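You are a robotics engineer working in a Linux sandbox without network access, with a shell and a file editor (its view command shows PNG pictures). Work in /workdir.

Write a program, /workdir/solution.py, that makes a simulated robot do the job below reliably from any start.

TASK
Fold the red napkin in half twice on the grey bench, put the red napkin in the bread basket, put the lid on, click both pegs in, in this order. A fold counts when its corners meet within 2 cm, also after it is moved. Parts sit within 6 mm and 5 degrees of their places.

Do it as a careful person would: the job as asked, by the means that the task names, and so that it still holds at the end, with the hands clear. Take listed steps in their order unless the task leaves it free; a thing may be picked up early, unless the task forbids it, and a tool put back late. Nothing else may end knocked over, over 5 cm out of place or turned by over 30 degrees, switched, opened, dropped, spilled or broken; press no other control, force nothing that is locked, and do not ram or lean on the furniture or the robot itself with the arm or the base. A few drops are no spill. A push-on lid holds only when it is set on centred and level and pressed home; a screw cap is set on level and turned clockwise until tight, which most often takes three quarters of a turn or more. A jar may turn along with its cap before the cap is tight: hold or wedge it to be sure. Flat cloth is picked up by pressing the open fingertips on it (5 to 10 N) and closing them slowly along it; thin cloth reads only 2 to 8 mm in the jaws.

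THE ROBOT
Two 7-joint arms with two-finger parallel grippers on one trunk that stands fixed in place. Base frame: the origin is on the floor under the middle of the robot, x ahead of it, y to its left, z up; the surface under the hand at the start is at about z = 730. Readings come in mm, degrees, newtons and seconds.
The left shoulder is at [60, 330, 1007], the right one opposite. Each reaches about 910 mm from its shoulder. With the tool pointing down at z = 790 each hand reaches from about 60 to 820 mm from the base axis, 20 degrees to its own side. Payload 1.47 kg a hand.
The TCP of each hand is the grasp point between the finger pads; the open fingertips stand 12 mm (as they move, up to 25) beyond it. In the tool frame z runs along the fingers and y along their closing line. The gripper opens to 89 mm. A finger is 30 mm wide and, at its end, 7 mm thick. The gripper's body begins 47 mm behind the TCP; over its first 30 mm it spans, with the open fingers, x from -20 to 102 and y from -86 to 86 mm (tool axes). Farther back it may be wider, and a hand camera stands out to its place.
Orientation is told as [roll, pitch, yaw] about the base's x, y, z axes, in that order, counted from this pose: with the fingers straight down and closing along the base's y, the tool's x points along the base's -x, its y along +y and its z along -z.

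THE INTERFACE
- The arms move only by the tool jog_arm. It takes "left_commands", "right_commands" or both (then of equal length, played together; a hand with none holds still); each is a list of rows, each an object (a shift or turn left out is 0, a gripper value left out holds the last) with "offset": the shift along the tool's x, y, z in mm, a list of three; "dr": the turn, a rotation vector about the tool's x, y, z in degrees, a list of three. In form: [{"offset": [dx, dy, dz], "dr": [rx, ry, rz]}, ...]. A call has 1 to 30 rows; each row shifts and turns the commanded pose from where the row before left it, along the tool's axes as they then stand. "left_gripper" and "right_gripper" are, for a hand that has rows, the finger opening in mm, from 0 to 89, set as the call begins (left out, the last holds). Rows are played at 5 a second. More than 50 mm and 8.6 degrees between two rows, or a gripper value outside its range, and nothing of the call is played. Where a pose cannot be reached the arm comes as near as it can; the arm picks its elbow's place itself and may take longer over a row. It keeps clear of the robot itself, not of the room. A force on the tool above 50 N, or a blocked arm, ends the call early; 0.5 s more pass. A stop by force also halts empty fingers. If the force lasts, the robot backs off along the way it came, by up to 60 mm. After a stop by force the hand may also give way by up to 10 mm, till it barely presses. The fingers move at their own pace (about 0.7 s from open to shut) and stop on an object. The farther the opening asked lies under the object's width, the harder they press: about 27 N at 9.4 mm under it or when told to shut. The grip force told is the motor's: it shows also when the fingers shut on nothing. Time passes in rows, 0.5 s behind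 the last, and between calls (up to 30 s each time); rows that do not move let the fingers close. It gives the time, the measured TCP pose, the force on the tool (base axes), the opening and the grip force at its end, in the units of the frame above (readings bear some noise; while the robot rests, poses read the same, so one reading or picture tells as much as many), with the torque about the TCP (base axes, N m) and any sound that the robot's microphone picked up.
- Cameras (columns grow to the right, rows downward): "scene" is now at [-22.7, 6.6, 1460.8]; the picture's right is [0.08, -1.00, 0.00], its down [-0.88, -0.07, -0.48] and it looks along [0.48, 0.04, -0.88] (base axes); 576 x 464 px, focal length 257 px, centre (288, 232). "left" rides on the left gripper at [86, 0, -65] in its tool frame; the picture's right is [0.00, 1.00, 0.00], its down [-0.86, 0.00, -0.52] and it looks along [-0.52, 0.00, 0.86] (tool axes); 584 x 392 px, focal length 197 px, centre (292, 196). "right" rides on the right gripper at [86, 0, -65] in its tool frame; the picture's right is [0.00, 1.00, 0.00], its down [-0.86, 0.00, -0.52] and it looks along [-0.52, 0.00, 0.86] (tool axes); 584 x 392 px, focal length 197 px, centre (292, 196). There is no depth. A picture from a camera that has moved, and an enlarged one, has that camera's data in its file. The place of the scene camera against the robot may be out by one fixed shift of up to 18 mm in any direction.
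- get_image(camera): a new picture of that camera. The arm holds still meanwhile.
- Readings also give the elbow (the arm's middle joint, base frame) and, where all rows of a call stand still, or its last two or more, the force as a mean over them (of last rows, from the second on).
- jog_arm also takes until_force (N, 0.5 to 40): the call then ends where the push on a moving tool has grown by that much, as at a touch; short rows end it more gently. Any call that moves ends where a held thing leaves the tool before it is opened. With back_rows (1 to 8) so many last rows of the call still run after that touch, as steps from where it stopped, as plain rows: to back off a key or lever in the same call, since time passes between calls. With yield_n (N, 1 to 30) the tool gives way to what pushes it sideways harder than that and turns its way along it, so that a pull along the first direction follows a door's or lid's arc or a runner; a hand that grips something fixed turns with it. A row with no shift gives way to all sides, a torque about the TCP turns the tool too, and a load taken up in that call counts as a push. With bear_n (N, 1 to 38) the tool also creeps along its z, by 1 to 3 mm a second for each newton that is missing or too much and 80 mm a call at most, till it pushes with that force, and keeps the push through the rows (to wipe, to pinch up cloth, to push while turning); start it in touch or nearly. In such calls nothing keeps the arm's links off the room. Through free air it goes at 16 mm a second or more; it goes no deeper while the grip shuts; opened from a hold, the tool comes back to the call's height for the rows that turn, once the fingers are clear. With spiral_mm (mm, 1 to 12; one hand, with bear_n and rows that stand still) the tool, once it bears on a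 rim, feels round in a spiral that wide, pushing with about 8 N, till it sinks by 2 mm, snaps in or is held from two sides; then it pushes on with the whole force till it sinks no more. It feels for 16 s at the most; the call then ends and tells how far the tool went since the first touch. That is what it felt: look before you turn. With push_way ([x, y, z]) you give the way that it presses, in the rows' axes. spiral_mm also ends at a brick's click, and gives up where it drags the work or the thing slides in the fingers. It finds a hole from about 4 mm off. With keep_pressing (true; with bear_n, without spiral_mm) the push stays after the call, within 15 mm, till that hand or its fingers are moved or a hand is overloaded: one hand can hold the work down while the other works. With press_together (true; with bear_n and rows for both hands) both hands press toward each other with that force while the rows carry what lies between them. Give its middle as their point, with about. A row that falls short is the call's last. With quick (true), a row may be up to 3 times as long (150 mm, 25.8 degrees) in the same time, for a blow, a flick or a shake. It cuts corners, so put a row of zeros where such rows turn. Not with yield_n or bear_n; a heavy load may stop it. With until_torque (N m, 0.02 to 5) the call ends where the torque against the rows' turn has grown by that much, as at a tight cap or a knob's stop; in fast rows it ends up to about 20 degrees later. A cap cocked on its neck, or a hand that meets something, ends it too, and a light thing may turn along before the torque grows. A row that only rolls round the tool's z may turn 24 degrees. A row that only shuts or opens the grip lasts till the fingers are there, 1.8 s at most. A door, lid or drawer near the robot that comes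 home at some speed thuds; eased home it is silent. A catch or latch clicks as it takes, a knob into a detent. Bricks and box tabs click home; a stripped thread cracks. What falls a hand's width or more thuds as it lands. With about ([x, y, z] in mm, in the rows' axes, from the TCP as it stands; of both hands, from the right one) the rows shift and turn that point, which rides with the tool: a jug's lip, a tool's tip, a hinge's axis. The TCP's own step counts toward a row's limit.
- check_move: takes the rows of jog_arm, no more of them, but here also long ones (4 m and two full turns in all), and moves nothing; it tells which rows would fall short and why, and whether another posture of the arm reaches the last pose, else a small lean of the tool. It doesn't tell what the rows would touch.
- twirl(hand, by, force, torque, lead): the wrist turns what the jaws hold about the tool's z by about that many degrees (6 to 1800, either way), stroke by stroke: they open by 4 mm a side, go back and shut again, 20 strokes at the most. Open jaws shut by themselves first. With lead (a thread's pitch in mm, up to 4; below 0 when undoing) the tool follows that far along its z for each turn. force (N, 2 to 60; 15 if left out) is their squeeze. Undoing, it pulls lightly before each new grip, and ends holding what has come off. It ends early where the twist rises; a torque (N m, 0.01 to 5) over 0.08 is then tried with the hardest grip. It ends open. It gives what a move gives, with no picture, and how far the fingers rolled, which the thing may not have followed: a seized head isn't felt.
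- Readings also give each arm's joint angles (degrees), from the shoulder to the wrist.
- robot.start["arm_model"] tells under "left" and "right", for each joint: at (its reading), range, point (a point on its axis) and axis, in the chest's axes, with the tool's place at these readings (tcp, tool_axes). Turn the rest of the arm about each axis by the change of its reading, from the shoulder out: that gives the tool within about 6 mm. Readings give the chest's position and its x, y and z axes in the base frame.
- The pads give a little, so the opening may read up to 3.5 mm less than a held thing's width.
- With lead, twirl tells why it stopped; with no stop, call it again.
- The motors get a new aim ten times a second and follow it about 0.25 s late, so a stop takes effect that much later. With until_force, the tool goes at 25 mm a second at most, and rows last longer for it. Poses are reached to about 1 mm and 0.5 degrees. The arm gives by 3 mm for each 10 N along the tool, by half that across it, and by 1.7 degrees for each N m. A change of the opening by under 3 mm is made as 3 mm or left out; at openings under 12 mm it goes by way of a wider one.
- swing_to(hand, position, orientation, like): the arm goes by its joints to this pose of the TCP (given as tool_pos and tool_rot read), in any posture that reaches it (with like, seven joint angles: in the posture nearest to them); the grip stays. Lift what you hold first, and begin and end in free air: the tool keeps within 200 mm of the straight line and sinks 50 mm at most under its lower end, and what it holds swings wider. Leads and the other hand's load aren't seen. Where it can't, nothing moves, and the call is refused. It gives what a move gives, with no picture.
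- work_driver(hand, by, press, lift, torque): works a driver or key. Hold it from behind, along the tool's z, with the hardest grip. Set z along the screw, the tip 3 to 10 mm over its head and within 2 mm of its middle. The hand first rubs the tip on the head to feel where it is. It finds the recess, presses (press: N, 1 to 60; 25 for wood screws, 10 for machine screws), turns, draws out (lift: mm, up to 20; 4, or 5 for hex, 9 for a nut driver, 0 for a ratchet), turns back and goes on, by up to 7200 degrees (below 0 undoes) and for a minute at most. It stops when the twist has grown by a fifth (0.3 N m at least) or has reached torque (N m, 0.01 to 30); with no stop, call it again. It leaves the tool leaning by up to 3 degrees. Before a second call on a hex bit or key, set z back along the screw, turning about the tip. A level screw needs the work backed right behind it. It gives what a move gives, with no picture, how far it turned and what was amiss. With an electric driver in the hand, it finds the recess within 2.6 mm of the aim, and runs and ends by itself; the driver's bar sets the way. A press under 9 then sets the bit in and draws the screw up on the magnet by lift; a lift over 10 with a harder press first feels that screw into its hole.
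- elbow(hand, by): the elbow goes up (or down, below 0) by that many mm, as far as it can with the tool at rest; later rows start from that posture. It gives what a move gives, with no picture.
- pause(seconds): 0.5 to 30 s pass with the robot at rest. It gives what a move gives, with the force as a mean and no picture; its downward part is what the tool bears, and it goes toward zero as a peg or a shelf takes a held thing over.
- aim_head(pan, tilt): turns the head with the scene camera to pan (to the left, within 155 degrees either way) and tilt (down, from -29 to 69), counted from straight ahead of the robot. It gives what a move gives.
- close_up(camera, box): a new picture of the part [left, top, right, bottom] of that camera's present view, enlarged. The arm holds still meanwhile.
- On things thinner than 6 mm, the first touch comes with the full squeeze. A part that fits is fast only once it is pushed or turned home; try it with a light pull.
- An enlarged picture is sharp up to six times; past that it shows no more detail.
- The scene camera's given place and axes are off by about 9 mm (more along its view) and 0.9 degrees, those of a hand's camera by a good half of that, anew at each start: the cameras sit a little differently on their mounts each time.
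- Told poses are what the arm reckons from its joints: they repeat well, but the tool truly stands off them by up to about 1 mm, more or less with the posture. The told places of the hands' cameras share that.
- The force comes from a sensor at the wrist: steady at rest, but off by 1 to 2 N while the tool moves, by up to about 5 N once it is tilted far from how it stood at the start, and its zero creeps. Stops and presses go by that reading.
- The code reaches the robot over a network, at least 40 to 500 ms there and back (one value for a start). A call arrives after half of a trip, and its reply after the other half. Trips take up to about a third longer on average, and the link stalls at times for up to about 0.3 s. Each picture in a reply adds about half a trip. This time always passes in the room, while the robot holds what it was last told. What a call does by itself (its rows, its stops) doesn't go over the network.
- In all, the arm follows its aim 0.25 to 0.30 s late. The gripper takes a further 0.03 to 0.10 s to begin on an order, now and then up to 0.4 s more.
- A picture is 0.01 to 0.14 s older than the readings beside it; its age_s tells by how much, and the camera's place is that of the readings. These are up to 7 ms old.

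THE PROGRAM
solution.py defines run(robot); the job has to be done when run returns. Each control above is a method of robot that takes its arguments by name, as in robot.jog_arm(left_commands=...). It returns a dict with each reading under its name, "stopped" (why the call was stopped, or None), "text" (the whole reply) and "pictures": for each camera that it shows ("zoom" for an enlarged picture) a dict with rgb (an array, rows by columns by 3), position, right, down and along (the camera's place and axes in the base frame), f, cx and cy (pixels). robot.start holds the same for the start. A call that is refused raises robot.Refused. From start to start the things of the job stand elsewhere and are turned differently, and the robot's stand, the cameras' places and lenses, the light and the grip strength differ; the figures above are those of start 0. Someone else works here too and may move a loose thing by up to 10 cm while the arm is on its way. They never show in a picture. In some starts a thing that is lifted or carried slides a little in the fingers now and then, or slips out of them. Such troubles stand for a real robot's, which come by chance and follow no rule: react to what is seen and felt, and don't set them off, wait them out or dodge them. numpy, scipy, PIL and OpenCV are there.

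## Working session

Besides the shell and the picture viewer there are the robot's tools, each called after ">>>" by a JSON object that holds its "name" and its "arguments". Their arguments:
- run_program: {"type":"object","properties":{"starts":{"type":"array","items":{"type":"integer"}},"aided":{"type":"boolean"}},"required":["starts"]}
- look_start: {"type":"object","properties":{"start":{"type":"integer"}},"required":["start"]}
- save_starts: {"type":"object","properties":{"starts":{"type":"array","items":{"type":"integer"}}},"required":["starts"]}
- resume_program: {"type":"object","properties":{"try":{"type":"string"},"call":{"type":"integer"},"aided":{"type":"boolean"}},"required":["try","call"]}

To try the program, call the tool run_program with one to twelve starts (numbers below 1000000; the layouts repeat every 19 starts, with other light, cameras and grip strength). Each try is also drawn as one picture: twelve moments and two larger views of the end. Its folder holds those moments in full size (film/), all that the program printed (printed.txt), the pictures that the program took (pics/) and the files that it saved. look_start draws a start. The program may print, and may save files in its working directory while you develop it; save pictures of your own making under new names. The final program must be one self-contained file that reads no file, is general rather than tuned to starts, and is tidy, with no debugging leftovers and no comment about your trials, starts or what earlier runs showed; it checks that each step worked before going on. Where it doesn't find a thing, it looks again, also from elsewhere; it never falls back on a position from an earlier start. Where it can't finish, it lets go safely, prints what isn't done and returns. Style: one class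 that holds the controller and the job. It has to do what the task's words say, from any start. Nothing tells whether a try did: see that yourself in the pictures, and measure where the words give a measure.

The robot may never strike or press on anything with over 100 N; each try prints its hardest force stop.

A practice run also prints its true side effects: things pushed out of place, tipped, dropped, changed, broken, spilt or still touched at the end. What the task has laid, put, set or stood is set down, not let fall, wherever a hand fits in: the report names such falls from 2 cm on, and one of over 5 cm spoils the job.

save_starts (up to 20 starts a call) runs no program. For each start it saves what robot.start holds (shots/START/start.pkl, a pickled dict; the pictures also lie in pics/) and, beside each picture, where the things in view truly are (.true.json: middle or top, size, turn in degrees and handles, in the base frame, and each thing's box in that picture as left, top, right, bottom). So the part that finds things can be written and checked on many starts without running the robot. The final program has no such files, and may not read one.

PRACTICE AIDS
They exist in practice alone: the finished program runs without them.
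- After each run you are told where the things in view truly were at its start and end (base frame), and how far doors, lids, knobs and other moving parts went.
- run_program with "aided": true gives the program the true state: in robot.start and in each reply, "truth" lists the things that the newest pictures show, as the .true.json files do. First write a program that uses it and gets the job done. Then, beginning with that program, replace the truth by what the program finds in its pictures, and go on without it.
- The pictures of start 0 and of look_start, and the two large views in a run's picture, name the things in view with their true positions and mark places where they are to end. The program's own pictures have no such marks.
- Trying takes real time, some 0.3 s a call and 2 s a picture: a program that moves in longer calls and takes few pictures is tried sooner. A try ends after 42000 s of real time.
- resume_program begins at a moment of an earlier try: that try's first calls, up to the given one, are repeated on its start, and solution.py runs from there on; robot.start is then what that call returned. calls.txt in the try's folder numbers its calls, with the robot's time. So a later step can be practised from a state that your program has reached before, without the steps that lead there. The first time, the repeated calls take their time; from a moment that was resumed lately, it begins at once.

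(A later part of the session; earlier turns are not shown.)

```bash
cd /workdir; cat src/c_cloth.py
```

```text
# ---------------------------------------------------------------- reading the napkin

def map_napkin(view, grid, height=2.):
    """The napkin as a picture shows it, or None: mask, outline (anticlockwise), and redness (1: a red check)."""
    image, seen = top_view(view, grid, height)
    look = colours(image, seen)
    peg = morph(morph(look.peg, cv2.MORPH_OPEN, 6 / grid.step), cv2.MORPH_DILATE, 3 / grid.step)
    red = morph(morph(look.napkin & ~peg, cv2.MORPH_CLOSE, 6 / grid.step), cv2.MORPH_OPEN, 3 / grid.step)
    parts = blobs(red)
    if not parts or parts[0].sum() * grid.step ** 2 < 60 ** 2:
        return None
    redness = look.redness / np.percentile(look.redness[parts[0]], 80)
    mask = parts[0] | (morph(parts[0], cv2.MORPH_DILATE, 6 / grid.step) & (redness > .17) & ~peg)
    mask = ndimage.binary_fill_holes(morph(mask, cv2.MORPH_CLOSE, 5 / grid.step))
    border = max(cv2.findContours(mask.astype(np.uint8), cv2.RETR_EXTERNAL, cv2.CHAIN_APPROX_NONE)[0], key=len)
    line = ndimage.gaussian_filter1d(grid.origin + border[:, 0, ::-1] * grid.step, 2, axis=0, mode='wrap')
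    line = line if cv2.contourArea(line.astype(np.float32), True) > 0 else line[::-1]
    way = np.r_[0, np.cumsum(np.linalg.norm(np.diff(line, axis=0), axis=1))]
    outline = np.column_stack([np.interp(np.arange(0, way[-1]), way, line[:, k]) for k in (0, 1)])
    return SimpleNamespace(grid=grid, mask=mask, redness=redness, outline=outline, area=mask.sum() * grid.step ** 2,
                           image=image, centre=at(grid.xy[mask].mean(0)), whole=seen[morph(mask, cv2.MORPH_DILATE, 3)].all()
                           and not (mask[[0, -1]].any() or mask[:, [0, -1]].any()))


def bends(outline, span):
    """By how many degrees an outline turns at each point, judged over span to either side (above 0: outward)."""
    before, after = outline - np.roll(outline, span, 0), np.roll(outline, -span, 0) - outline
    return wrap(np.degrees(np.arctan2(after[:, 1], after[:, 0]) - np.arctan2(before[:, 1], before[:, 0])))


def match_check(napkin, origin, way, side, offsets, turns, pattern):
    """Where a piece of the check pattern fits best near origin, its u along way and its v to that side.

    Gives the fit (1 at best), the origin and the way.
    """
    uv, wanted = pattern
    ways = np.array([heading(bearing(way) + turn)[:2] for turn in turns])
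    frames = np.stack([ways, side * ways[:, ::-1] * (-1, 1)], 1)
    shifts = np.array([(u, v) for u in offsets[0] for v in offsets[1]])
    values = sample(napkin.grid, napkin.redness, origin[:2] + (shifts[:, None] + uv) @ frames[:, None])
    values -= values.mean(-1, keepdims=True)
    fit = values @ unit(wanted - wanted.mean()) / (np.linalg.norm(values, axis=-1) + 1e-6)
    turn, shift = np.unravel_index(fit.argmax(), fit.shape)
    return float(fit.max()), at(origin[:2] + shifts[shift] @ frames[turn]), vec(*ways[turn], 0)


def check_pattern(u_range, v_range, corner):
    """Points around the first red check at the napkin's edge or corner, with their redness."""
    u, v = np.meshgrid(np.arange(*u_range, 1.), np.arange(*v_range, 1.), indexing='ij')
    redness = np.where((u % CHECK >= CHECK - STRIPE) | (v % CHECK >= CHECK - STRIPE), .3, 1.)
    redness[(v < 0) | (corner & (u < 0))] = .12
    redness = ndimage.gaussian_filter(redness, 1.5, mode='nearest')
    return np.column_stack([u[::2, ::2].ravel(), v[::2, ::2].ravel()]) + .5, redness[::2, ::2].ravel()


def cream_sign(napkin, origin, way, inward):
    """Above 0 if a cream stripe runs along the edge outside the red check at origin."""
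    line = origin + np.arange(5, 25, 2.)[:, None] * way
    band, bench, stripe = (vec(*(np.median(sample(napkin.grid, napkin.image[..., channel], line + depth * inward))
                                 for channel in range(3))) for depth in (-4, -12, 31))
    return float((band - bench) @ (stripe - bench) / max(norm(stripe - bench) ** 2, 1) - .42)


def find_corners(napkin):
    """The napkin's own corners that lie flat on the bare bench, best first.

    Each has its tip, the ways of its two edges and whether these are cream.
    """
    outline, pattern = napkin.outline, check_pattern((-5, 46), (-5, 46), True)
    bend = bends(outline, 24)
    corners = []
    for k in np.flatnonzero((bend == ndimage.maximum_filter1d(bend, 41, mode='wrap')) & (bend > 55) & (bend < 125)):
        tip = outline[k]
        middle = unit(outline[(k + 24) % len(outline)] - tip) + unit(outline[k - 24] - tip)
        fit, origin, way = match_check(napkin, tip, heading(bearing(middle) - 45), 1, [np.arange(-6, 8, 1.5)] * 2,
                                       range(-15, 16, 3), pattern)
        ways = [way, across(way)]
        creaminess = [cream_sign(napkin, origin, ways[j], ways[1 - j]) for j in (0, 1)]
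        cream = [sign > 0 for sign in creaminess]
        tip = origin - STRIPE * (cream[0] * ways[1] + cream[1] * ways[0])
        corners.append(SimpleNamespace(fit=fit, tip=tip, origin=origin, ways=ways, cream=cream, creaminess=creaminess))
    return sorted(corners, key=lambda corner: -corner.fit)


def follow_edge(napkin, corner, j):
    """The checks along one edge of a corner, as far as that edge lies open.

    Each has a point on the edge, the ways along and inward, and how flat the napkin lies there (1 at best).
    """
    side, rim, inner = 1 - 2 * j, check_pattern((-14, 42), (-10, 22), False), check_pattern((-10, 38), (6, 66), False)
    origin, way, checks = corner.origin, corner.ways[j], []
    for _ in range(9):
        fit, origin, way = match_check(napkin, origin + CHECK * way, way, side, (np.arange(-9, 3.1, 1.5), np.arange(-9, 9.1, 1.5)),
                                       range(-30, 31, 5), rim)
        inward = side * across(way)
        if fit < .6 or sample(napkin.grid, napkin.mask.astype(float), [origin + 14 * way - 12 * inward])[0] > .5:
            break
        flat = match_check(napkin, origin, way, side, [np.arange(-3, 3.1, 1.5)] * 2, range(-12, 13, 3), inner)[0]
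        checks.append(SimpleNamespace(point=origin + 14 * way - STRIPE * corner.cream[j] * inward, way=way, inward=inward, flat=flat))
    return checks


def make_hold(place, way):
    """A place to pinch, and the way from it along the held edge to the other hand."""
    return SimpleNamespace(place=at(place), way=unit(at(way) - at((0, 0))))


def find_holds(napkin):
    """Pairs of places to lift the napkin by, each with its merit.

    Best are the corners of a whole edge, then a corner and a far point of its edge, then any two ends of the heap.
    """
    def by_corner(corner, j):
        return make_hold(corner.tip + 22 * corner.ways[j] + HOLD_DEPTH * corner.ways[1 - j], corner.ways[j])

    corners = [corner for corner in find_corners(napkin) if corner.fit > .76]
    pairs = []
    for corner in corners:
        corner.edges = [follow_edge(napkin, corner, j) for j in (0, 1)]
        for j, checks in enumerate(corner.edges):
            for count, check in enumerate(checks, 1):
                merit = 12 + 7 * count - 2 * sum(other.flat < .45 for other in checks[:count]) + 110 * (min(check.flat, .65) - .5)
                far = make_hold(check.point + HOLD_DEPTH * check.inward, -check.way)
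                pairs.append((merit + 40 * (corner.fit - .8), [by_corner(corner, j), far]))
    for k, a in enumerate(corners):
        for b in corners[:k]:
            ends = [[(norm(one.edges[j][-1].point - other.tip) if len(one.edges[j]) > 7 else 99,
                      -one.ways[j] @ (other.tip - one.tip), j) for j in (0, 1)] for one, other in ((a, b), (b, a))]
            joined, length = min(min(ends[0])[0], min(ends[1])[0]) < 45, norm(a.tip - b.tip)
            if length < NAPKIN + 12 and (joined or (sum(a.cream) + sum(b.cream)) % 2):
                i, j = (min(end, key=lambda edge: (edge[0] > 45, edge[1]))[2] for end in ends)
                whole = joined and max(len(a.edges[i]), len(b.edges[j])) == 9 and length > NAPKIN - 20
                pairs.append((20 + 15 * joined + 60 * whole + 20 * (a.fit + b.fit), [by_corner(a, i), by_corner(b, j)]))
    outline = napkin.outline
    bend = bends(outline, 30)
    ends = [outline[k] + 24 * across(unit(outline[(k + 30) % len(outline)] - outline[k - 30]))[:2]
            for k in np.flatnonzero((bend == ndimage.maximum_filter1d(bend, 51, mode='wrap')) & (bend > 15))]
    for k, a in enumerate(ends):
        pairs += [(min(norm(a - b), 300) / 12, [make_hold(a, b - a), make_hold(b, a - b)]) for b in ends[:k]]
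    return [(merit, holds) for merit, holds in pairs if norm(holds[0].place - holds[1].place) > 105]


def bounding_box(napkin):
    """Middle, ways and sizes of the smallest rectangle around the napkin; the first way is the one nearer to x."""
    middle, sizes, turn = cv2.minAreaRect(napkin.outline.astype(np.float32))
    way = heading(wrap(turn, 90))
    return at(middle), [way, across(way)], sizes if abs(way @ heading(turn)) > .5 else sizes[::-1]


def find_middle_line(napkin):
    """If the napkin lies spread out: the middles of its left and right edges, as holds."""
    centre, (ahead, left), _ = bounding_box(napkin)
    corners = {(np.sign((corner.tip - centre) @ ahead), np.sign((corner.tip - centre) @ left)): corner
               for corner in find_corners(napkin)[::-1] if corner.fit > .74}
    if len(corners) < 4 or napkin.area < .965 * NAPKIN ** 2 or any(
            abs(norm(a.tip - b.tip) - NAPKIN / 2 * norm(vec(*p) - q)) > 13 for p, a in corners.items() for q, b in corners.items()):
        return None
    along = {key: int(abs(corner.ways[1] @ ahead) > .7) for key, corner in corners.items()}
    cream_end = np.sign(sum(key[0] * corner.creaminess[1 - along[key]] for key, corner in corners.items()))
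    pattern, middles = check_pattern((-48, 42), (-6, 46), False), {hand: [] for hand in HANDS}
    for key, corner in corners.items():
        j, checks = along[key], follow_edge(napkin, corner, along[key])
        if len(checks) >= 5:
            _, origin, way = match_check(napkin, checks[4].point - 14 * checks[4].way, checks[4].way, 1 - 2 * j,
                                         (np.arange(-3, 3.1, .5), np.arange(-2, 9.)), range(-4, 5), pattern)
            middle = origin - STRIPE * ((key[0] == cream_end) * way + corner.cream[j] * (1 - 2 * j) * across(way))
            middles[HANDS[int(key[1] < 0)]].append(middle)
    if any(not found or norm(found[0] - found[-1]) > 7 for found in middles.values()):
        return None
    middles = {hand: np.mean(found, 0) for hand, found in middles.items()}
    return {hand: make_hold(middles[hand], SIDE[hand] * (middles['right'] - middles['left'])) for hand in HANDS}
```

```bash
cd /workdir; cat src/d_control.py
```

```text
class Job:
    """The controller and the job. A step that goes wrong raises RuntimeError and is tried again."""

    def __init__(self, robot):
        self.robot = robot
        self.state = dict(robot.start)
        self.mount = {}
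        self.wall = None
        self.lid = self.basket = self.rack = None
        self.pegs = []
        self.heap = self.lane = np.zeros((0, 2))
        self.zone = self.way = None
        self.snaps = 0
        self.chance = np.random.default_rng(0)

    # ------------------------------------------------------------ moving

    def pose(self, hand):
        axes = Rotation.from_euler('xyz', self.state[hand + '_tool_rot'], degrees=True).as_matrix() @ TOOL_DOWN
        tip = vec(*self.state[hand + '_tool_pos']) + TIP * axes[:, 2]
        yaw, lean = yaw_and_lean(axes)
        rolled = bearing(outward(hand, tip)) + 180 + SIDE[hand] * self.state[hand + '_joint angles'][6]
        return make_pose(tip, rolled + wrap(yaw - rolled), lean)

    def opening(self, hand):
        return self.state[hand + '_opening']

    def holding(self, hand):
        return self.opening(hand) > 1 and self.state[hand + '_finger_force'] > 10

    def force(self, hand):
        return vec(*self.state[hand + '_ft_force'])

    def wall_overlap(self, pose, opening):
        """How far a hand would stand in the safety margin of the wall and its sill (below 0: clear)."""
        if self.wall is None:
            return 0.
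        points = hull(pose, opening)
        limit = np.clip(.35 * (SILL_LOW - points[:, 2]) - SILL_OUT - 10, -SILL_OUT - 10, -5)
        return float(np.max(points[:, 0] - self.wall - limit))

    def aim(self, hand, tip, yaw, opening=0, uneven=40.):
        """A pose at tip that leans as little as reach and wall allow, and at most by uneven toward one finger."""
        pose, closing = make_pose(tip, wrist_yaw(hand, tip, yaw)[0]), heading(yaw + 90)
        for _ in range(60):
            if overreach(hand, pose) > 0:
                lean = pose.lean + outward(hand, tip)
            elif self.wall_overlap(pose, opening) > 0:
                lean = pose.lean + vec(1, 0, 0)
            elif cramp(hand, pose) > 0 and norm(pose.lean) < 20:
                lean = pose.lean - outward(hand, tip)
            else:
                break
            lean -= closing * (lean @ closing - np.clip(lean @ closing, -uneven, uneven))
            pose = make_pose(tip, pose.yaw, lean * min(1, 40 / max(norm(lean), 1)))
        return pose

    def strain(self, hand, pose, opening, but=()):
        """What speaks against a pose: 0 if it is upright, in easy reach and clear of everything."""
        points = hull(pose, opening)
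        low = points[points[:, 2] < BENCH_Z + 62]
        room = self.clearance(low, but).min() if len(low) else 99
        roll = wrist_yaw(hand, pose.tip, pose.yaw)[1]
        beyond = max(overreach(hand, pose), self.wall_overlap(pose, opening), BENCH_Z + 6 - points[8:, 2].min())
        return (.5 * norm(pose.lean) + 6 * max(0, 6 - room) + max(0, roll - 150) + .5 * max(0, cramp(hand, pose) - 20)
                + 100 * (roll > 170) + 100 * (beyond > 3))

    def hover(self, hand, pose, height, opening):
        """A pose over the given one, drawn toward the robot as far as reach and wall ask."""
        pose = shifted(pose, UP * height)
        while overreach(hand, pose) > 0:
            pose = shifted(pose, -3 * outward(hand, pose.tip))
        return shifted(pose, vec(-max(0, self.wall_overlap(pose, opening)), 0, 0))

    def jog(self, rows, grip=None, limit=False, **options):
        """Play rows for one or both hands. Gives the reason of a stop; one by overload counts as a fault, unless limit."""
        arguments = {hand + '_commands': hand_rows for hand, hand_rows in rows.items()}
        for hand in rows if grip is not None else ():
            arguments[hand + '_gripper'] = float(grip[hand] if isinstance(grip, dict) else grip)
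        self.state.update(self.robot.jog_arm(**arguments, **options))
        stopped = self.state['stopped'] or ''
        self.snaps += any(line.startswith('heard') and 'snap' in line for line in self.state['text'].splitlines())
        if not limit and ('blocked' in stopped or 'passed its limit' in stopped):
            raise RuntimeError(stopped)
        return stopped

    def hold(self, hands, rows=1, grip=None, **options):
        """Stand still, while the fingers move or the hands bear down."""
        return self.jog({hand: [{'offset': [0, 0, 0]}] * rows for hand in hands}, grip, **options)

    def track(self, start, end, count, opening):
        """So many steps from pose to pose; a hand that turns on the way gives way to the wall."""
        poses = [between(start, end, k / count) for k in range(count + 1)]
        if abs(end.yaw - start.yaw) < 10:
            return poses
        overlaps = [self.wall_overlap(pose, opening) for pose in poses]
        return [shifted(pose, vec(min(0, max(0, overlaps[0], overlaps[-1]) - overlap), 0, 0)) for pose, overlap in zip(poses, overlaps)]

    def move(self, ways, step=45., grip=None, settle=0, **options):
        """Take one or both hands through their poses together. Gives the reason of a stop, if any."""
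        ways = {hand: [self.pose(hand)] + (way if isinstance(way, list) else [way]) for hand, way in ways.items()}
        rows = {hand: [] for hand in ways}
        for leg in range(len(next(iter(ways.values()))) - 1):
            ends = {hand: way[leg:leg + 2] for hand, way in ways.items()}
            count = 1 + int(max(max(norm(b.tip - a.tip) / step, np.hypot(b.yaw - a.yaw, norm(b.lean - a.lean)) / 8)
                                for a, b in ends.values()))
            while True:
                tracks = {hand: self.track(a, b, count, self.opening(hand)) for hand, (a, b) in ends.items()}
                if all(norm(q.tip - p.tip) < 45.5 for poses in tracks.values() for p, q in zip(poses, poses[1:])):
                    break
                count += 1
            for hand, poses in tracks.items():
                for p, q in zip(poses, poses[1:]):
                    shift = q.tip - p.tip - TIP * (q.axes[:, 2] - p.axes[:, 2])
                    turn = Rotation.from_matrix(p.axes.T @ q.axes).as_rotvec()
                    rows[hand].append({'offset': (p.axes.T @ shift).tolist(), 'dr': np.degrees(turn).tolist()})
        rows = {hand: hand_rows + [{'offset': [0, 0, 0]}] * settle for hand, hand_rows in rows.items()}
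        for first in range(0, len(next(iter(rows.values()))), 30):
            stopped = self.jog({hand: hand_rows[first:first + 30] for hand, hand_rows in rows.items()}, grip, **options)
            if stopped:
                return stopped
        return ''

    def go(self, ways, step=45., grip=None, settle=0, within=8.):
        """Move, and make sure that the hands arrive."""
        goals = {hand: way[-1] if isinstance(way, list) else way for hand, way in ways.items()}
        for _ in range(3):
            stopped = self.move(ways, step, grip, settle)
            if not stopped and all(norm(self.pose(hand).tip - goal.tip) < within for hand, goal in goals.items()):
                return
            ways = self.remaining(ways) if stopped else goals
        raise RuntimeError('a hand does not get to its place')

    def remaining(self, ways):
        """What is left of the ways after a stop."""
        hand, way = next(iter(ways.items()))
        if not isinstance(way, list):
            return ways
        tip = self.pose(hand).tip
        detours = [norm(tip - a.tip) + norm(b.tip - tip) - norm(b.tip - a.tip) for a, b in zip(way, way[1:])]
        passed = next((k + 1 for k, detour in enumerate(detours) if detour < 2), 0)
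        return {hand: way[passed:] for hand, way in ways.items()}

    def route(self, hand, goal, opening, height=110.):
        """The way up from the bench, across, and down to a pose."""
        start = self.pose(hand)
        return [self.hover(hand, pose, max(0, BENCH_Z + height - pose.tip[2]), opening) for pose in (start, goal)] + [goal]

    def travel(self, goals, grip=None, height=110., settle=0):
        """Bring hands to their poses over the things on the bench."""
        widest = {hand: max(self.opening(hand), (grip[hand] if isinstance(grip, dict) else grip) or 0) for hand in goals}
        self.go({hand: self.route(hand, goal, widest[hand], height) for hand, goal in goals.items()}, grip=grip, settle=settle)

    def rest_pose(self, hand):
        return make_pose((400, SIDE[hand] * 440, 1010), 180 + SIDE[hand] * 90)

    def rest(self, *hands):
        """Bring hands out of the way, each to its own side."""
        goals = {hand: self.rest_pose(hand) for hand in hands}
        goals = {hand: goal for hand, goal in goals.items() if norm(self.pose(hand).tip - goal.tip) > 20}
        if goals:
            self.travel(goals)

    def make_room(self, hand, point):
        """Send the other hand away if it stands near where this one is to work."""
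        other = HANDS[hand == 'left']
        if SIDE[hand] * (min(point[1], self.pose(hand).tip[1], key=lambda y: SIDE[hand] * y) - self.pose(other).tip[1]) < 330:
            self.rest(other)

    def straighten(self, hand):
        """Give an arm its plain elbow-up posture, high over the bench."""
        now = self.pose(hand)
        place = vec(380, SIDE[hand] * 330, 1080)
        self.go({hand: [make_pose((min(now.tip[0], 450), now.tip[1], max(now.tip[2], 1000)), now.yaw, now.lean),
                        make_pose(place, now.yaw)]}, within=40.)
        self.state.update(self.robot.swing_to(hand=hand, position=(place + UP * TIP).tolist(),
                                              orientation=[0, 0, 180 + SIDE[hand] * 20], like=[5, -10, 0, 120, 0, 70, 0]))

    # ------------------------------------------------------------ looking

    def picture(self, hand, centre=None, half=None):
        """A picture by a hand's camera; with centre and half, enlarged to that part of the bench."""
        if centre is None:
            return make_view(self.robot.get_image(camera=hand)['pictures'][hand], self.mount[hand])
        pose, lens = self.pose(hand), self.lens[hand]
        camera = SimpleNamespace(place=pose.tip + pose.axes @ CAMERA_PLACE, axes=pose.axes @ CAMERA_AXES, f=lens.f, centre=lens.centre)
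        uv = project(camera, [centre + half * heading(a) for a in range(0, 360, 30)])
        size = vec(*lens.rgb.shape[1::-1])
        low, high = np.clip(uv.min(0), 0, size), np.clip(uv.max(0), 0, size)
        span = size * np.clip(((high - low) / size).max(), 1 / 6, 1)
        low = np.clip((low + high - span) / 2, 0, size - span)
        reply = self.robot.close_up(camera=hand, box=[int(round(v)) for v in (*low, *(low + span))])
        return make_view(reply['pictures']['zoom'], self.mount[hand])

    def viewpoint(self, hand, centre, distance, yaw=None, pitch=13.):
        """A pose that has the camera so far over centre, or as near to that as is safe."""
        yaw = 180 + SIDE[hand] * 90 if yaw is None else yaw
        for back in range(0, 200, 8):
            lean = vec(.15 * min(back, 110), 0, 0) - heading(yaw) * pitch
            tip = centre + vec(-back, 0, distance) - tool_axes(yaw, lean) @ CAMERA_PLACE
            pose = make_pose(tip, wrist_yaw(hand, tip, yaw)[0], lean)
            if max(overreach(hand, pose), self.wall_overlap(pose, 89)) <= 0:
                break
        return self.hover(hand, pose, 0, 89)

    def look(self, hand, centre, half, distance, yaw=None, pitch=13., grip=None):
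        goal = self.viewpoint(hand, centre, distance, yaw, pitch)
        self.make_room(hand, goal.tip)
        self.travel({hand: goal}, grip, settle=2)
        return self.picture(hand, centre, half)

    def calibrate(self):
        """Find how each hand camera truly sits, from the open fingers in its picture."""
        self.lens = {hand: make_view(self.robot.get_image(camera=hand)['pictures'][hand]) for hand in HANDS}
        if min(self.opening(hand) for hand in HANDS) < 88:
            self.hold(HANDS, 4, grip=89)
        for hand in HANDS:
            (u, v), f, fits = self.lens[hand].centre, self.lens[hand].f, []
            for _ in range(5):
                box = [int(u - .68 * f), int(v - .08 * f), int(u + .68 * f), int(v + .83 * f)]
                fits.append(fit_mount(make_view(self.robot.close_up(camera=hand, box=box)['pictures']['zoom']), self.opening(hand)))
                if fits[-1][1] < .3:
                    break
                self.go({hand: shifted(self.pose(hand), vec(-25, SIDE[hand] * 40, 10))}, settle=2)
            mount, miss = min(fits, key=lambda fit: fit[1])
            self.mount[hand] = mount if miss < .5 else np.zeros(6)

    def bench_grid(self, step=2.):
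        return make_grid((self.wall - BENCH_DEPTH / 2, 0), (BENCH_DEPTH / 2 - 4, BENCH_HALF + 120), step)

    def survey(self, shift=0.):
        """Map the bench from high above: wall, lid, basket, rack, pegs and napkin."""
        high = lambda hand, y: make_pose((440 + shift, y + shift, 1130), 180 + SIDE[hand] * 90)
        self.travel({'left': high('left', 540), 'right': high('right', -480)}, settle=2)
        views = [self.picture(hand) for hand in HANDS]
        self.travel({'left': high('left', 130)}, settle=2)
        views.append(self.picture('left'))
        self.wall = find_wall(views) or self.wall
        if self.wall is None:
            raise RuntimeError('the far edge of the bench is not seen')
        grid = self.bench_grid()
        sightings = [(view, weave) for view in views for weave in find_weave(view, grid)]
        sightings.sort(key=lambda pair: (not pair[1].whole, norm(at(pair[0].place) - pair[1].centre)))
        found = {}
        for view, weave in sightings:
            if all(norm(weave.centre - other.centre) > 150 for other in found.values()):
                found.setdefault('lid' if has_knob(view, weave.centre) else 'basket', weave)
        if len(found) < 2:
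            raise RuntimeError('the lid or the basket is not seen')
        self.lid = SimpleNamespace(**vars(found['lid']), half=129., level=TAB_TOP, hole=LID_HOLE)
        self.basket = SimpleNamespace(**vars(found['basket']), half=123., level=BLOCK_TOP, hole=BASKET_HOLE)
        self.locate('right', self.basket)
        self.locate('left', self.lid)
        racks = [(view, rack) for view in views for rack in find_racks(view, grid, (self.lid, self.basket))]
        if racks:
            self.rack = min(racks, key=lambda pair: norm(at(pair[0].place) - pair[1].centre))[1]
        self.pegs = []
        for view in views:
            self.note_pegs(view, grid, forget=False)
        self.heap = max((find_napkin(view, grid) for view in views), key=len)

    def note_pegs(self, view, grid, forget=True):
        """Enter the pegs that a picture shows in the map, and strike out those that it shows to be gone."""
        found = [peg for peg in find_pegs(view, grid) if self.wall - BENCH_DEPTH < peg.centre[0] < self.wall]
        if forget:
            shown = ndimage.binary_erosion(top_view(view, grid)[1], iterations=int(12 / grid.step)).astype(float)
            self.pegs = [peg for peg in self.pegs if not sample(grid, shown, [peg.centre], 0)[0]]
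        for peg in found:
            twins = [other for other in self.pegs if norm(other.centre - peg.centre) < 18]
            if peg.whole or not twins:
                self.pegs = [other for other in self.pegs if all(other is not twin for twin in twins)] + [peg]
        return found

    def locate(self, hand, thing):
        """Measure the lid or the basket by its two holes."""
        for shift in ((0, 0, 0), (30, 0, 0), (-30, 30, 0)):
            view = self.look(hand, at(thing.centre + shift, thing.level), 195, 390)
            pair = find_hole_pair(view, thing.centre, thing.level, thing.hole)
            if pair:
                vars(thing).update(vars(pair))
                return view
            weaves = find_weave(self.picture(hand), make_grid(thing.centre, 300, 2.))
            if weaves:
                thing.centre = min((weave.centre for weave in weaves), key=lambda centre: norm(centre - thing.centre))
        raise RuntimeError('the holes of the lid or the basket are not seen')

    def clearance(self, points, but=()):
        """The distance of points from the things on the bench."""
        distances = [weave_distance(points, thing) for thing in (self.lid, self.basket) if all(thing is not b for b in but)]
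        distances += [box_distance(points, peg.centre, bearing(peg.way), (PEG_LENGTH / 2, PEG_RADIUS), 5)
                      for peg in self.pegs if all(peg is not b for b in but)]
        if self.rack:
            distances.append(box_distance(points, self.rack.centre, self.rack.yaw, (46, 17)))
        return np.min(distances, 0)

    def free_spot(self, hands, room, cost, but=(), edge=None, back=110.):
        """The cheapest place within easy reach that has so much room around it, or None."""
        xy = self.bench_grid(5.).xy.reshape(-1, 2)
        fits = (self.clearance(xy, but) > room) & (xy[:, 0] > self.wall - BENCH_DEPTH + (edge or room))
        fits &= (xy[:, 0] < self.wall - back) & (abs(xy[:, 1]) < BENCH_HALF - (edge or room) * .6)
        for hand in hands:
            fits &= abs(np.linalg.norm(xy - SHOULDER[hand][:2], axis=1) - 450) < 225
        for taken in (self.heap, self.lane):
            if len(taken):
                fits[fits] = spatial.cKDTree(taken).query(xy[fits])[0] > room
        return at(xy[fits][np.argmin(cost(xy[fits]))]) if fits.any() else None
```

```bash
cd /workdir; cat src/a_hand.py src/b_things.py
```

```text
# ---------------------------------------------------------------- the hand's shape and reach

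def make_pose(tip, yaw, lean=(0, 0, 0)):
    return SimpleNamespace(tip=vec(*tip), yaw=float(yaw), lean=vec(*lean), axes=tool_axes(yaw, lean))


def shifted(pose, shift):
    return make_pose(pose.tip + shift, pose.yaw, pose.lean)


def between(a, b, share):
    return make_pose(a.tip + share * (b.tip - a.tip), a.yaw + share * (b.yaw - a.yaw), a.lean + share * (b.lean - a.lean))


def outward(hand, point):
    return unit(at(point) - at(SHOULDER[hand]))


def wrist_yaw(hand, point, yaw):
    """The same yaw, counted the way that the wrist can roll to it, and its distance from mid range."""
    middle = bearing(outward(hand, point)) + 180
    return middle + wrap(yaw - middle), abs(wrap(yaw - middle))


def overreach(hand, pose):
    """How far beyond the arm's reach a pose lies (below 0: within)."""
    z, arm = pose.axes[:, 2], pose.tip - SHOULDER[hand]
    return norm(arm - WRIST_BACK * z - WRIST_ASIDE * unit(arm - z * (arm @ z))) - ARM_REACH


def cramp(hand, pose):
    """By how much a pose lies too near to the shoulder (below 0: not)."""
    return -overreach(hand, pose) - ARM_SPAN


def lean_apart(gap):
    """By how many degrees two hands lean away from each other when their tips are so near."""
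    return float(np.clip(.25 * (185 - gap), 0, 20))


def fingertips(pose, opening):
    """The corners of both fingertips."""
    corners = [(x, side * y, -tip_rise(opening)) for x in (-PAD_HALF, PAD_HALF) for side in (-1, 1)
               for y in (opening / 2, opening / 2 + 7)]
    return pose.tip + np.array(corners) @ pose.axes.T


def hull(pose, opening):
    """Points on the outside of a hand; the first eight are the fingertips."""
    links = [(x, side * (52 + .39 * opening) * share, z) for x in (-12, 12) for side in (-1, 1)
             for z, share in ((-45, .66), (-70, 1))]
    palm = [(x, y, z) for x in (-24, 34) for y in (-50, 50) for z in range(-72, -180, -25)]
    camera = [(x, y, z) for x, z in ((85, -88), (111, -110), (98, -126)) for y in (-16, 16)]
    box = [(-56, y, z) for y in (-19, 19) for z in (-105, -126, -147)]
    wrist = [(*((56 if z == -190 else 40) * heading(a)[:2]), z) for a in range(0, 360, 45) for z in range(-190, -330, -22)]
    return np.vstack([fingertips(pose, opening), pose.tip + np.array(links + palm + camera + box + wrist) @ pose.axes.T])


def box_distance(points, centre, yaw, half, rounding=0.):
    """The distance of points from a box that lies on the bench (below 0: inside)."""
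    d = (np.asarray(points, float)[..., :2] - centre[:2]) @ np.column_stack([heading(yaw), heading(yaw + 90)])[:2]
    q = abs(d) - vec(*half) + rounding
    return np.linalg.norm(np.maximum(q, 0), axis=-1) + np.minimum(q.max(-1), 0) - rounding


def weave_distance(points, thing):
    return np.minimum(box_distance(points, thing.centre, thing.yaw, (thing.half, thing.half), 35),
                      box_distance(points, thing.centre, thing.yaw, (HOLE_OUT + 14, 17)))


# ---------------------------------------------------------------- finding the rigid things

def colours(image, seen):
    """Masks of the job's materials on a map, judged against the grey of the bench."""
    smooth = cv2.GaussianBlur(image, (0, 0), .8)
    pixels = smooth[seen] if seen.any() else smooth.reshape(-1, 3)
    grey = pixels[(np.ptp(pixels, axis=1) < .25 * pixels.max(1)) & (pixels.max(1) > 35)]
    tint = np.median(grey / grey.mean(1, keepdims=True), 0) if len(grey) > 200 else np.ones(3)
    r, g, b = np.moveaxis(smooth / tint, -1, 0)
    strength, hue = (r - b) / (r + g + b + 15), (g - b) / np.maximum(r - b, 1)
    return SimpleNamespace(
        strength=strength, hue=hue, red=r, redness=(r - g) / (r + g + 10),
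        napkin=seen & (strength > .09) & (hue < .16),
        peg=seen & (strength > .2) & (hue > .17) & (hue < .33),
        wood=seen & (strength > .09) & (hue > .29) & (hue < .49),
        straw=seen & (strength > .055) & (hue >= .49))


def find_wall(views):
    """The x at which the bench ends at the brighter wall."""
    grid = make_grid((880, 0), (240, 560), 2.)
    rises = []
    for view in views:
        image, seen = top_view(view, grid)
        light = np.log(image.mean(2) + 10)
        light[~seen] = np.nan
        rise = light[3:] - light[:-3]
        rises.append(np.where(np.isfinite(rise).sum(1) > 60, np.nanmedian(np.c_[rise, np.zeros(len(rise))], 1), 0))
    rise = np.mean(rises, 0)
    if rise.max() < .08:
        return None
    first = int(np.argmax(rise > min(.6 * rise.max(), .15)))
    return float(grid.origin[0] + grid.step * (first + rise[first:first + 4].argmax() + 1.5))


def find_weave(view, grid):
    """Middle and turn (by quarters) of the big woven squares that a picture shows."""
    image, seen = top_view(view, grid, 35.)
    straw = ndimage.gaussian_filter(colours(image, seen).straw.astype(float), 5 / grid.step) > .3
    found = []
    for blob in blobs(morph(ndimage.binary_fill_holes(straw), cv2.MORPH_OPEN, 30 / grid.step)):
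        if blob.sum() * grid.step ** 2 > 170 ** 2:
            middle, sides, turn = cv2.minAreaRect(grid.xy[blob].astype(np.float32))
            found.append(SimpleNamespace(centre=at(middle), yaw=turn, whole=min(sides) > 225))
    return found


def find_holes(view, near, height, radius, reach):
    """Round holes in wood within reach of a point, at a known height, as (score, point), best first."""
    grid = make_grid(near, reach, .7)
    image, seen = top_view(view, grid, height)
    look = colours(image, seen)
    wood = morph(look.wood, cv2.MORPH_OPEN, 2).astype(np.float32)
    span = np.arange(-int((radius + 6) / grid.step), int((radius + 6) / grid.step) + 1) * grid.step
    distance = np.hypot(*np.meshgrid(span, span))

    def ring(values, inner, outer):
        weight = np.clip(np.minimum(distance - inner, outer - distance) / grid.step + .5, 0, 1)
        return cv2.filter2D(values.astype(np.float32), -1, (weight / weight.sum()).astype(np.float32))

    red = np.log(look.red + 8)
    step = ring(red, radius, radius + 1.8) - ring(red, radius - 1.8, radius)
    score = ndimage.gaussian_filter(step, .7) * (ring(wood, radius + 1.5, radius + 5) > .55)
    peaks = np.argwhere((score == ndimage.maximum_filter(score, 21)) & (score > .1))
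    found = []
    for i, j in peaks:
        patch = np.maximum(score[max(i - 2, 0):i + 3, max(j - 2, 0):j + 3] - .75 * score[i, j], 0)
        middle = vec(max(i - 2, 0), max(j - 2, 0)) + ndimage.center_of_mass(patch)
        found.append((float(score[i, j]), at(grid.origin + middle * grid.step, height)))
    return sorted(found, key=lambda hole: -hole[0])


def find_hole_pair(view, near, height, radius):
    """Middle and turn of the two peg holes of the lid or the basket."""
    holes = find_holes(view, near, height, radius, HOLE_OUT + 60)[:8]
    pairs = [(min(s, t), p, q) for k, (s, p) in enumerate(holes) for t, q in holes[:k]
             if abs(norm(p - q) - 2 * HOLE_OUT) < 4.5 and norm((p + q)[:2] / 2 - near[:2]) < 70]
    if not pairs:
        return None
    _, p, q = max(pairs, key=lambda pair: pair[0])
    return SimpleNamespace(centre=at((p + q) / 2), yaw=bearing(p - q), holes=[p, q])


def has_knob(view, centre):
    """Whether the woven square at centre is the lid."""
    grid = make_grid(centre, 130, 1.5)
    wood = colours(*top_view(view, grid, KNOB_TOP)).wood & (np.linalg.norm(grid.xy - centre[:2], axis=-1) < 60)
    return morph(wood, cv2.MORPH_OPEN, 7 / grid.step).any()


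def find_racks(view, grid, weaves):
    """Middle and turn of whatever, beside the lid and the basket, looks like the pale wooden peg rack."""
    look = colours(*top_view(view, grid, RACK_TOP))
    straw = ndimage.binary_fill_holes(look.straw & (look.strength > .08))
    for weave in weaves:
        straw &= weave_distance(grid.xy, weave) > 3
    racks = []
    for blob in blobs(morph(straw, cv2.MORPH_OPEN, 8 / grid.step)):
        middle, (length, width), turn = cv2.minAreaRect(grid.xy[blob].astype(np.float32))
        if 75 < max(length, width) < 125 and 20 < min(length, width) < 55:
            racks.append(SimpleNamespace(centre=at(middle), yaw=turn + 90 * (width > length)))
    return racks


def find_napkin(view, grid):
    """Points of the napkin, wherever it lies."""
    red = morph(colours(*top_view(view, grid, 10.)).napkin, cv2.MORPH_CLOSE, 6 / grid.step)
    parts = blobs(morph(red, cv2.MORPH_OPEN, 5 / grid.step))
    return grid.xy[parts[0]][::5] if parts else np.zeros((0, 2))


def find_pegs(view, grid):
    """The lying pegs on a map: middle, way from head to pin, and whether all of the peg shows."""
    look = colours(*top_view(view, grid, PEG_RADIUS))
    rim = (look.strength > .13) & (look.hue > .15) & (look.hue < .36)
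    pegs = []
    for head in blobs(morph(look.peg, cv2.MORPH_OPEN, 4 / grid.step)):
        if not 130 < head.sum() * grid.step ** 2 < 1300:
            continue
        middle = grid.xy[head].mean(0)
        labels, _ = ndimage.label(head | (rim & (np.linalg.norm(grid.xy - middle, axis=-1) < 40)))
        points = grid.xy[labels == labels[head][0]]
        way = np.linalg.eigh(np.cov(points.T))[1][:, 1]
        along = (points - points.mean(0)) @ way
        way, along = (way, along) if np.mean(along ** 3) > 0 else (-way, -along)
        low, high = np.percentile(along, [.5, 99.8])
        whole = abs(high - low - PEG_LENGTH) < 7
        centre = points.mean(0) + way * (low + high) / 2 if whole else middle
        pegs.append(SimpleNamespace(centre=at(centre, PEG_RADIUS), way=vec(*way, 0), whole=whole))
    return pegs
```

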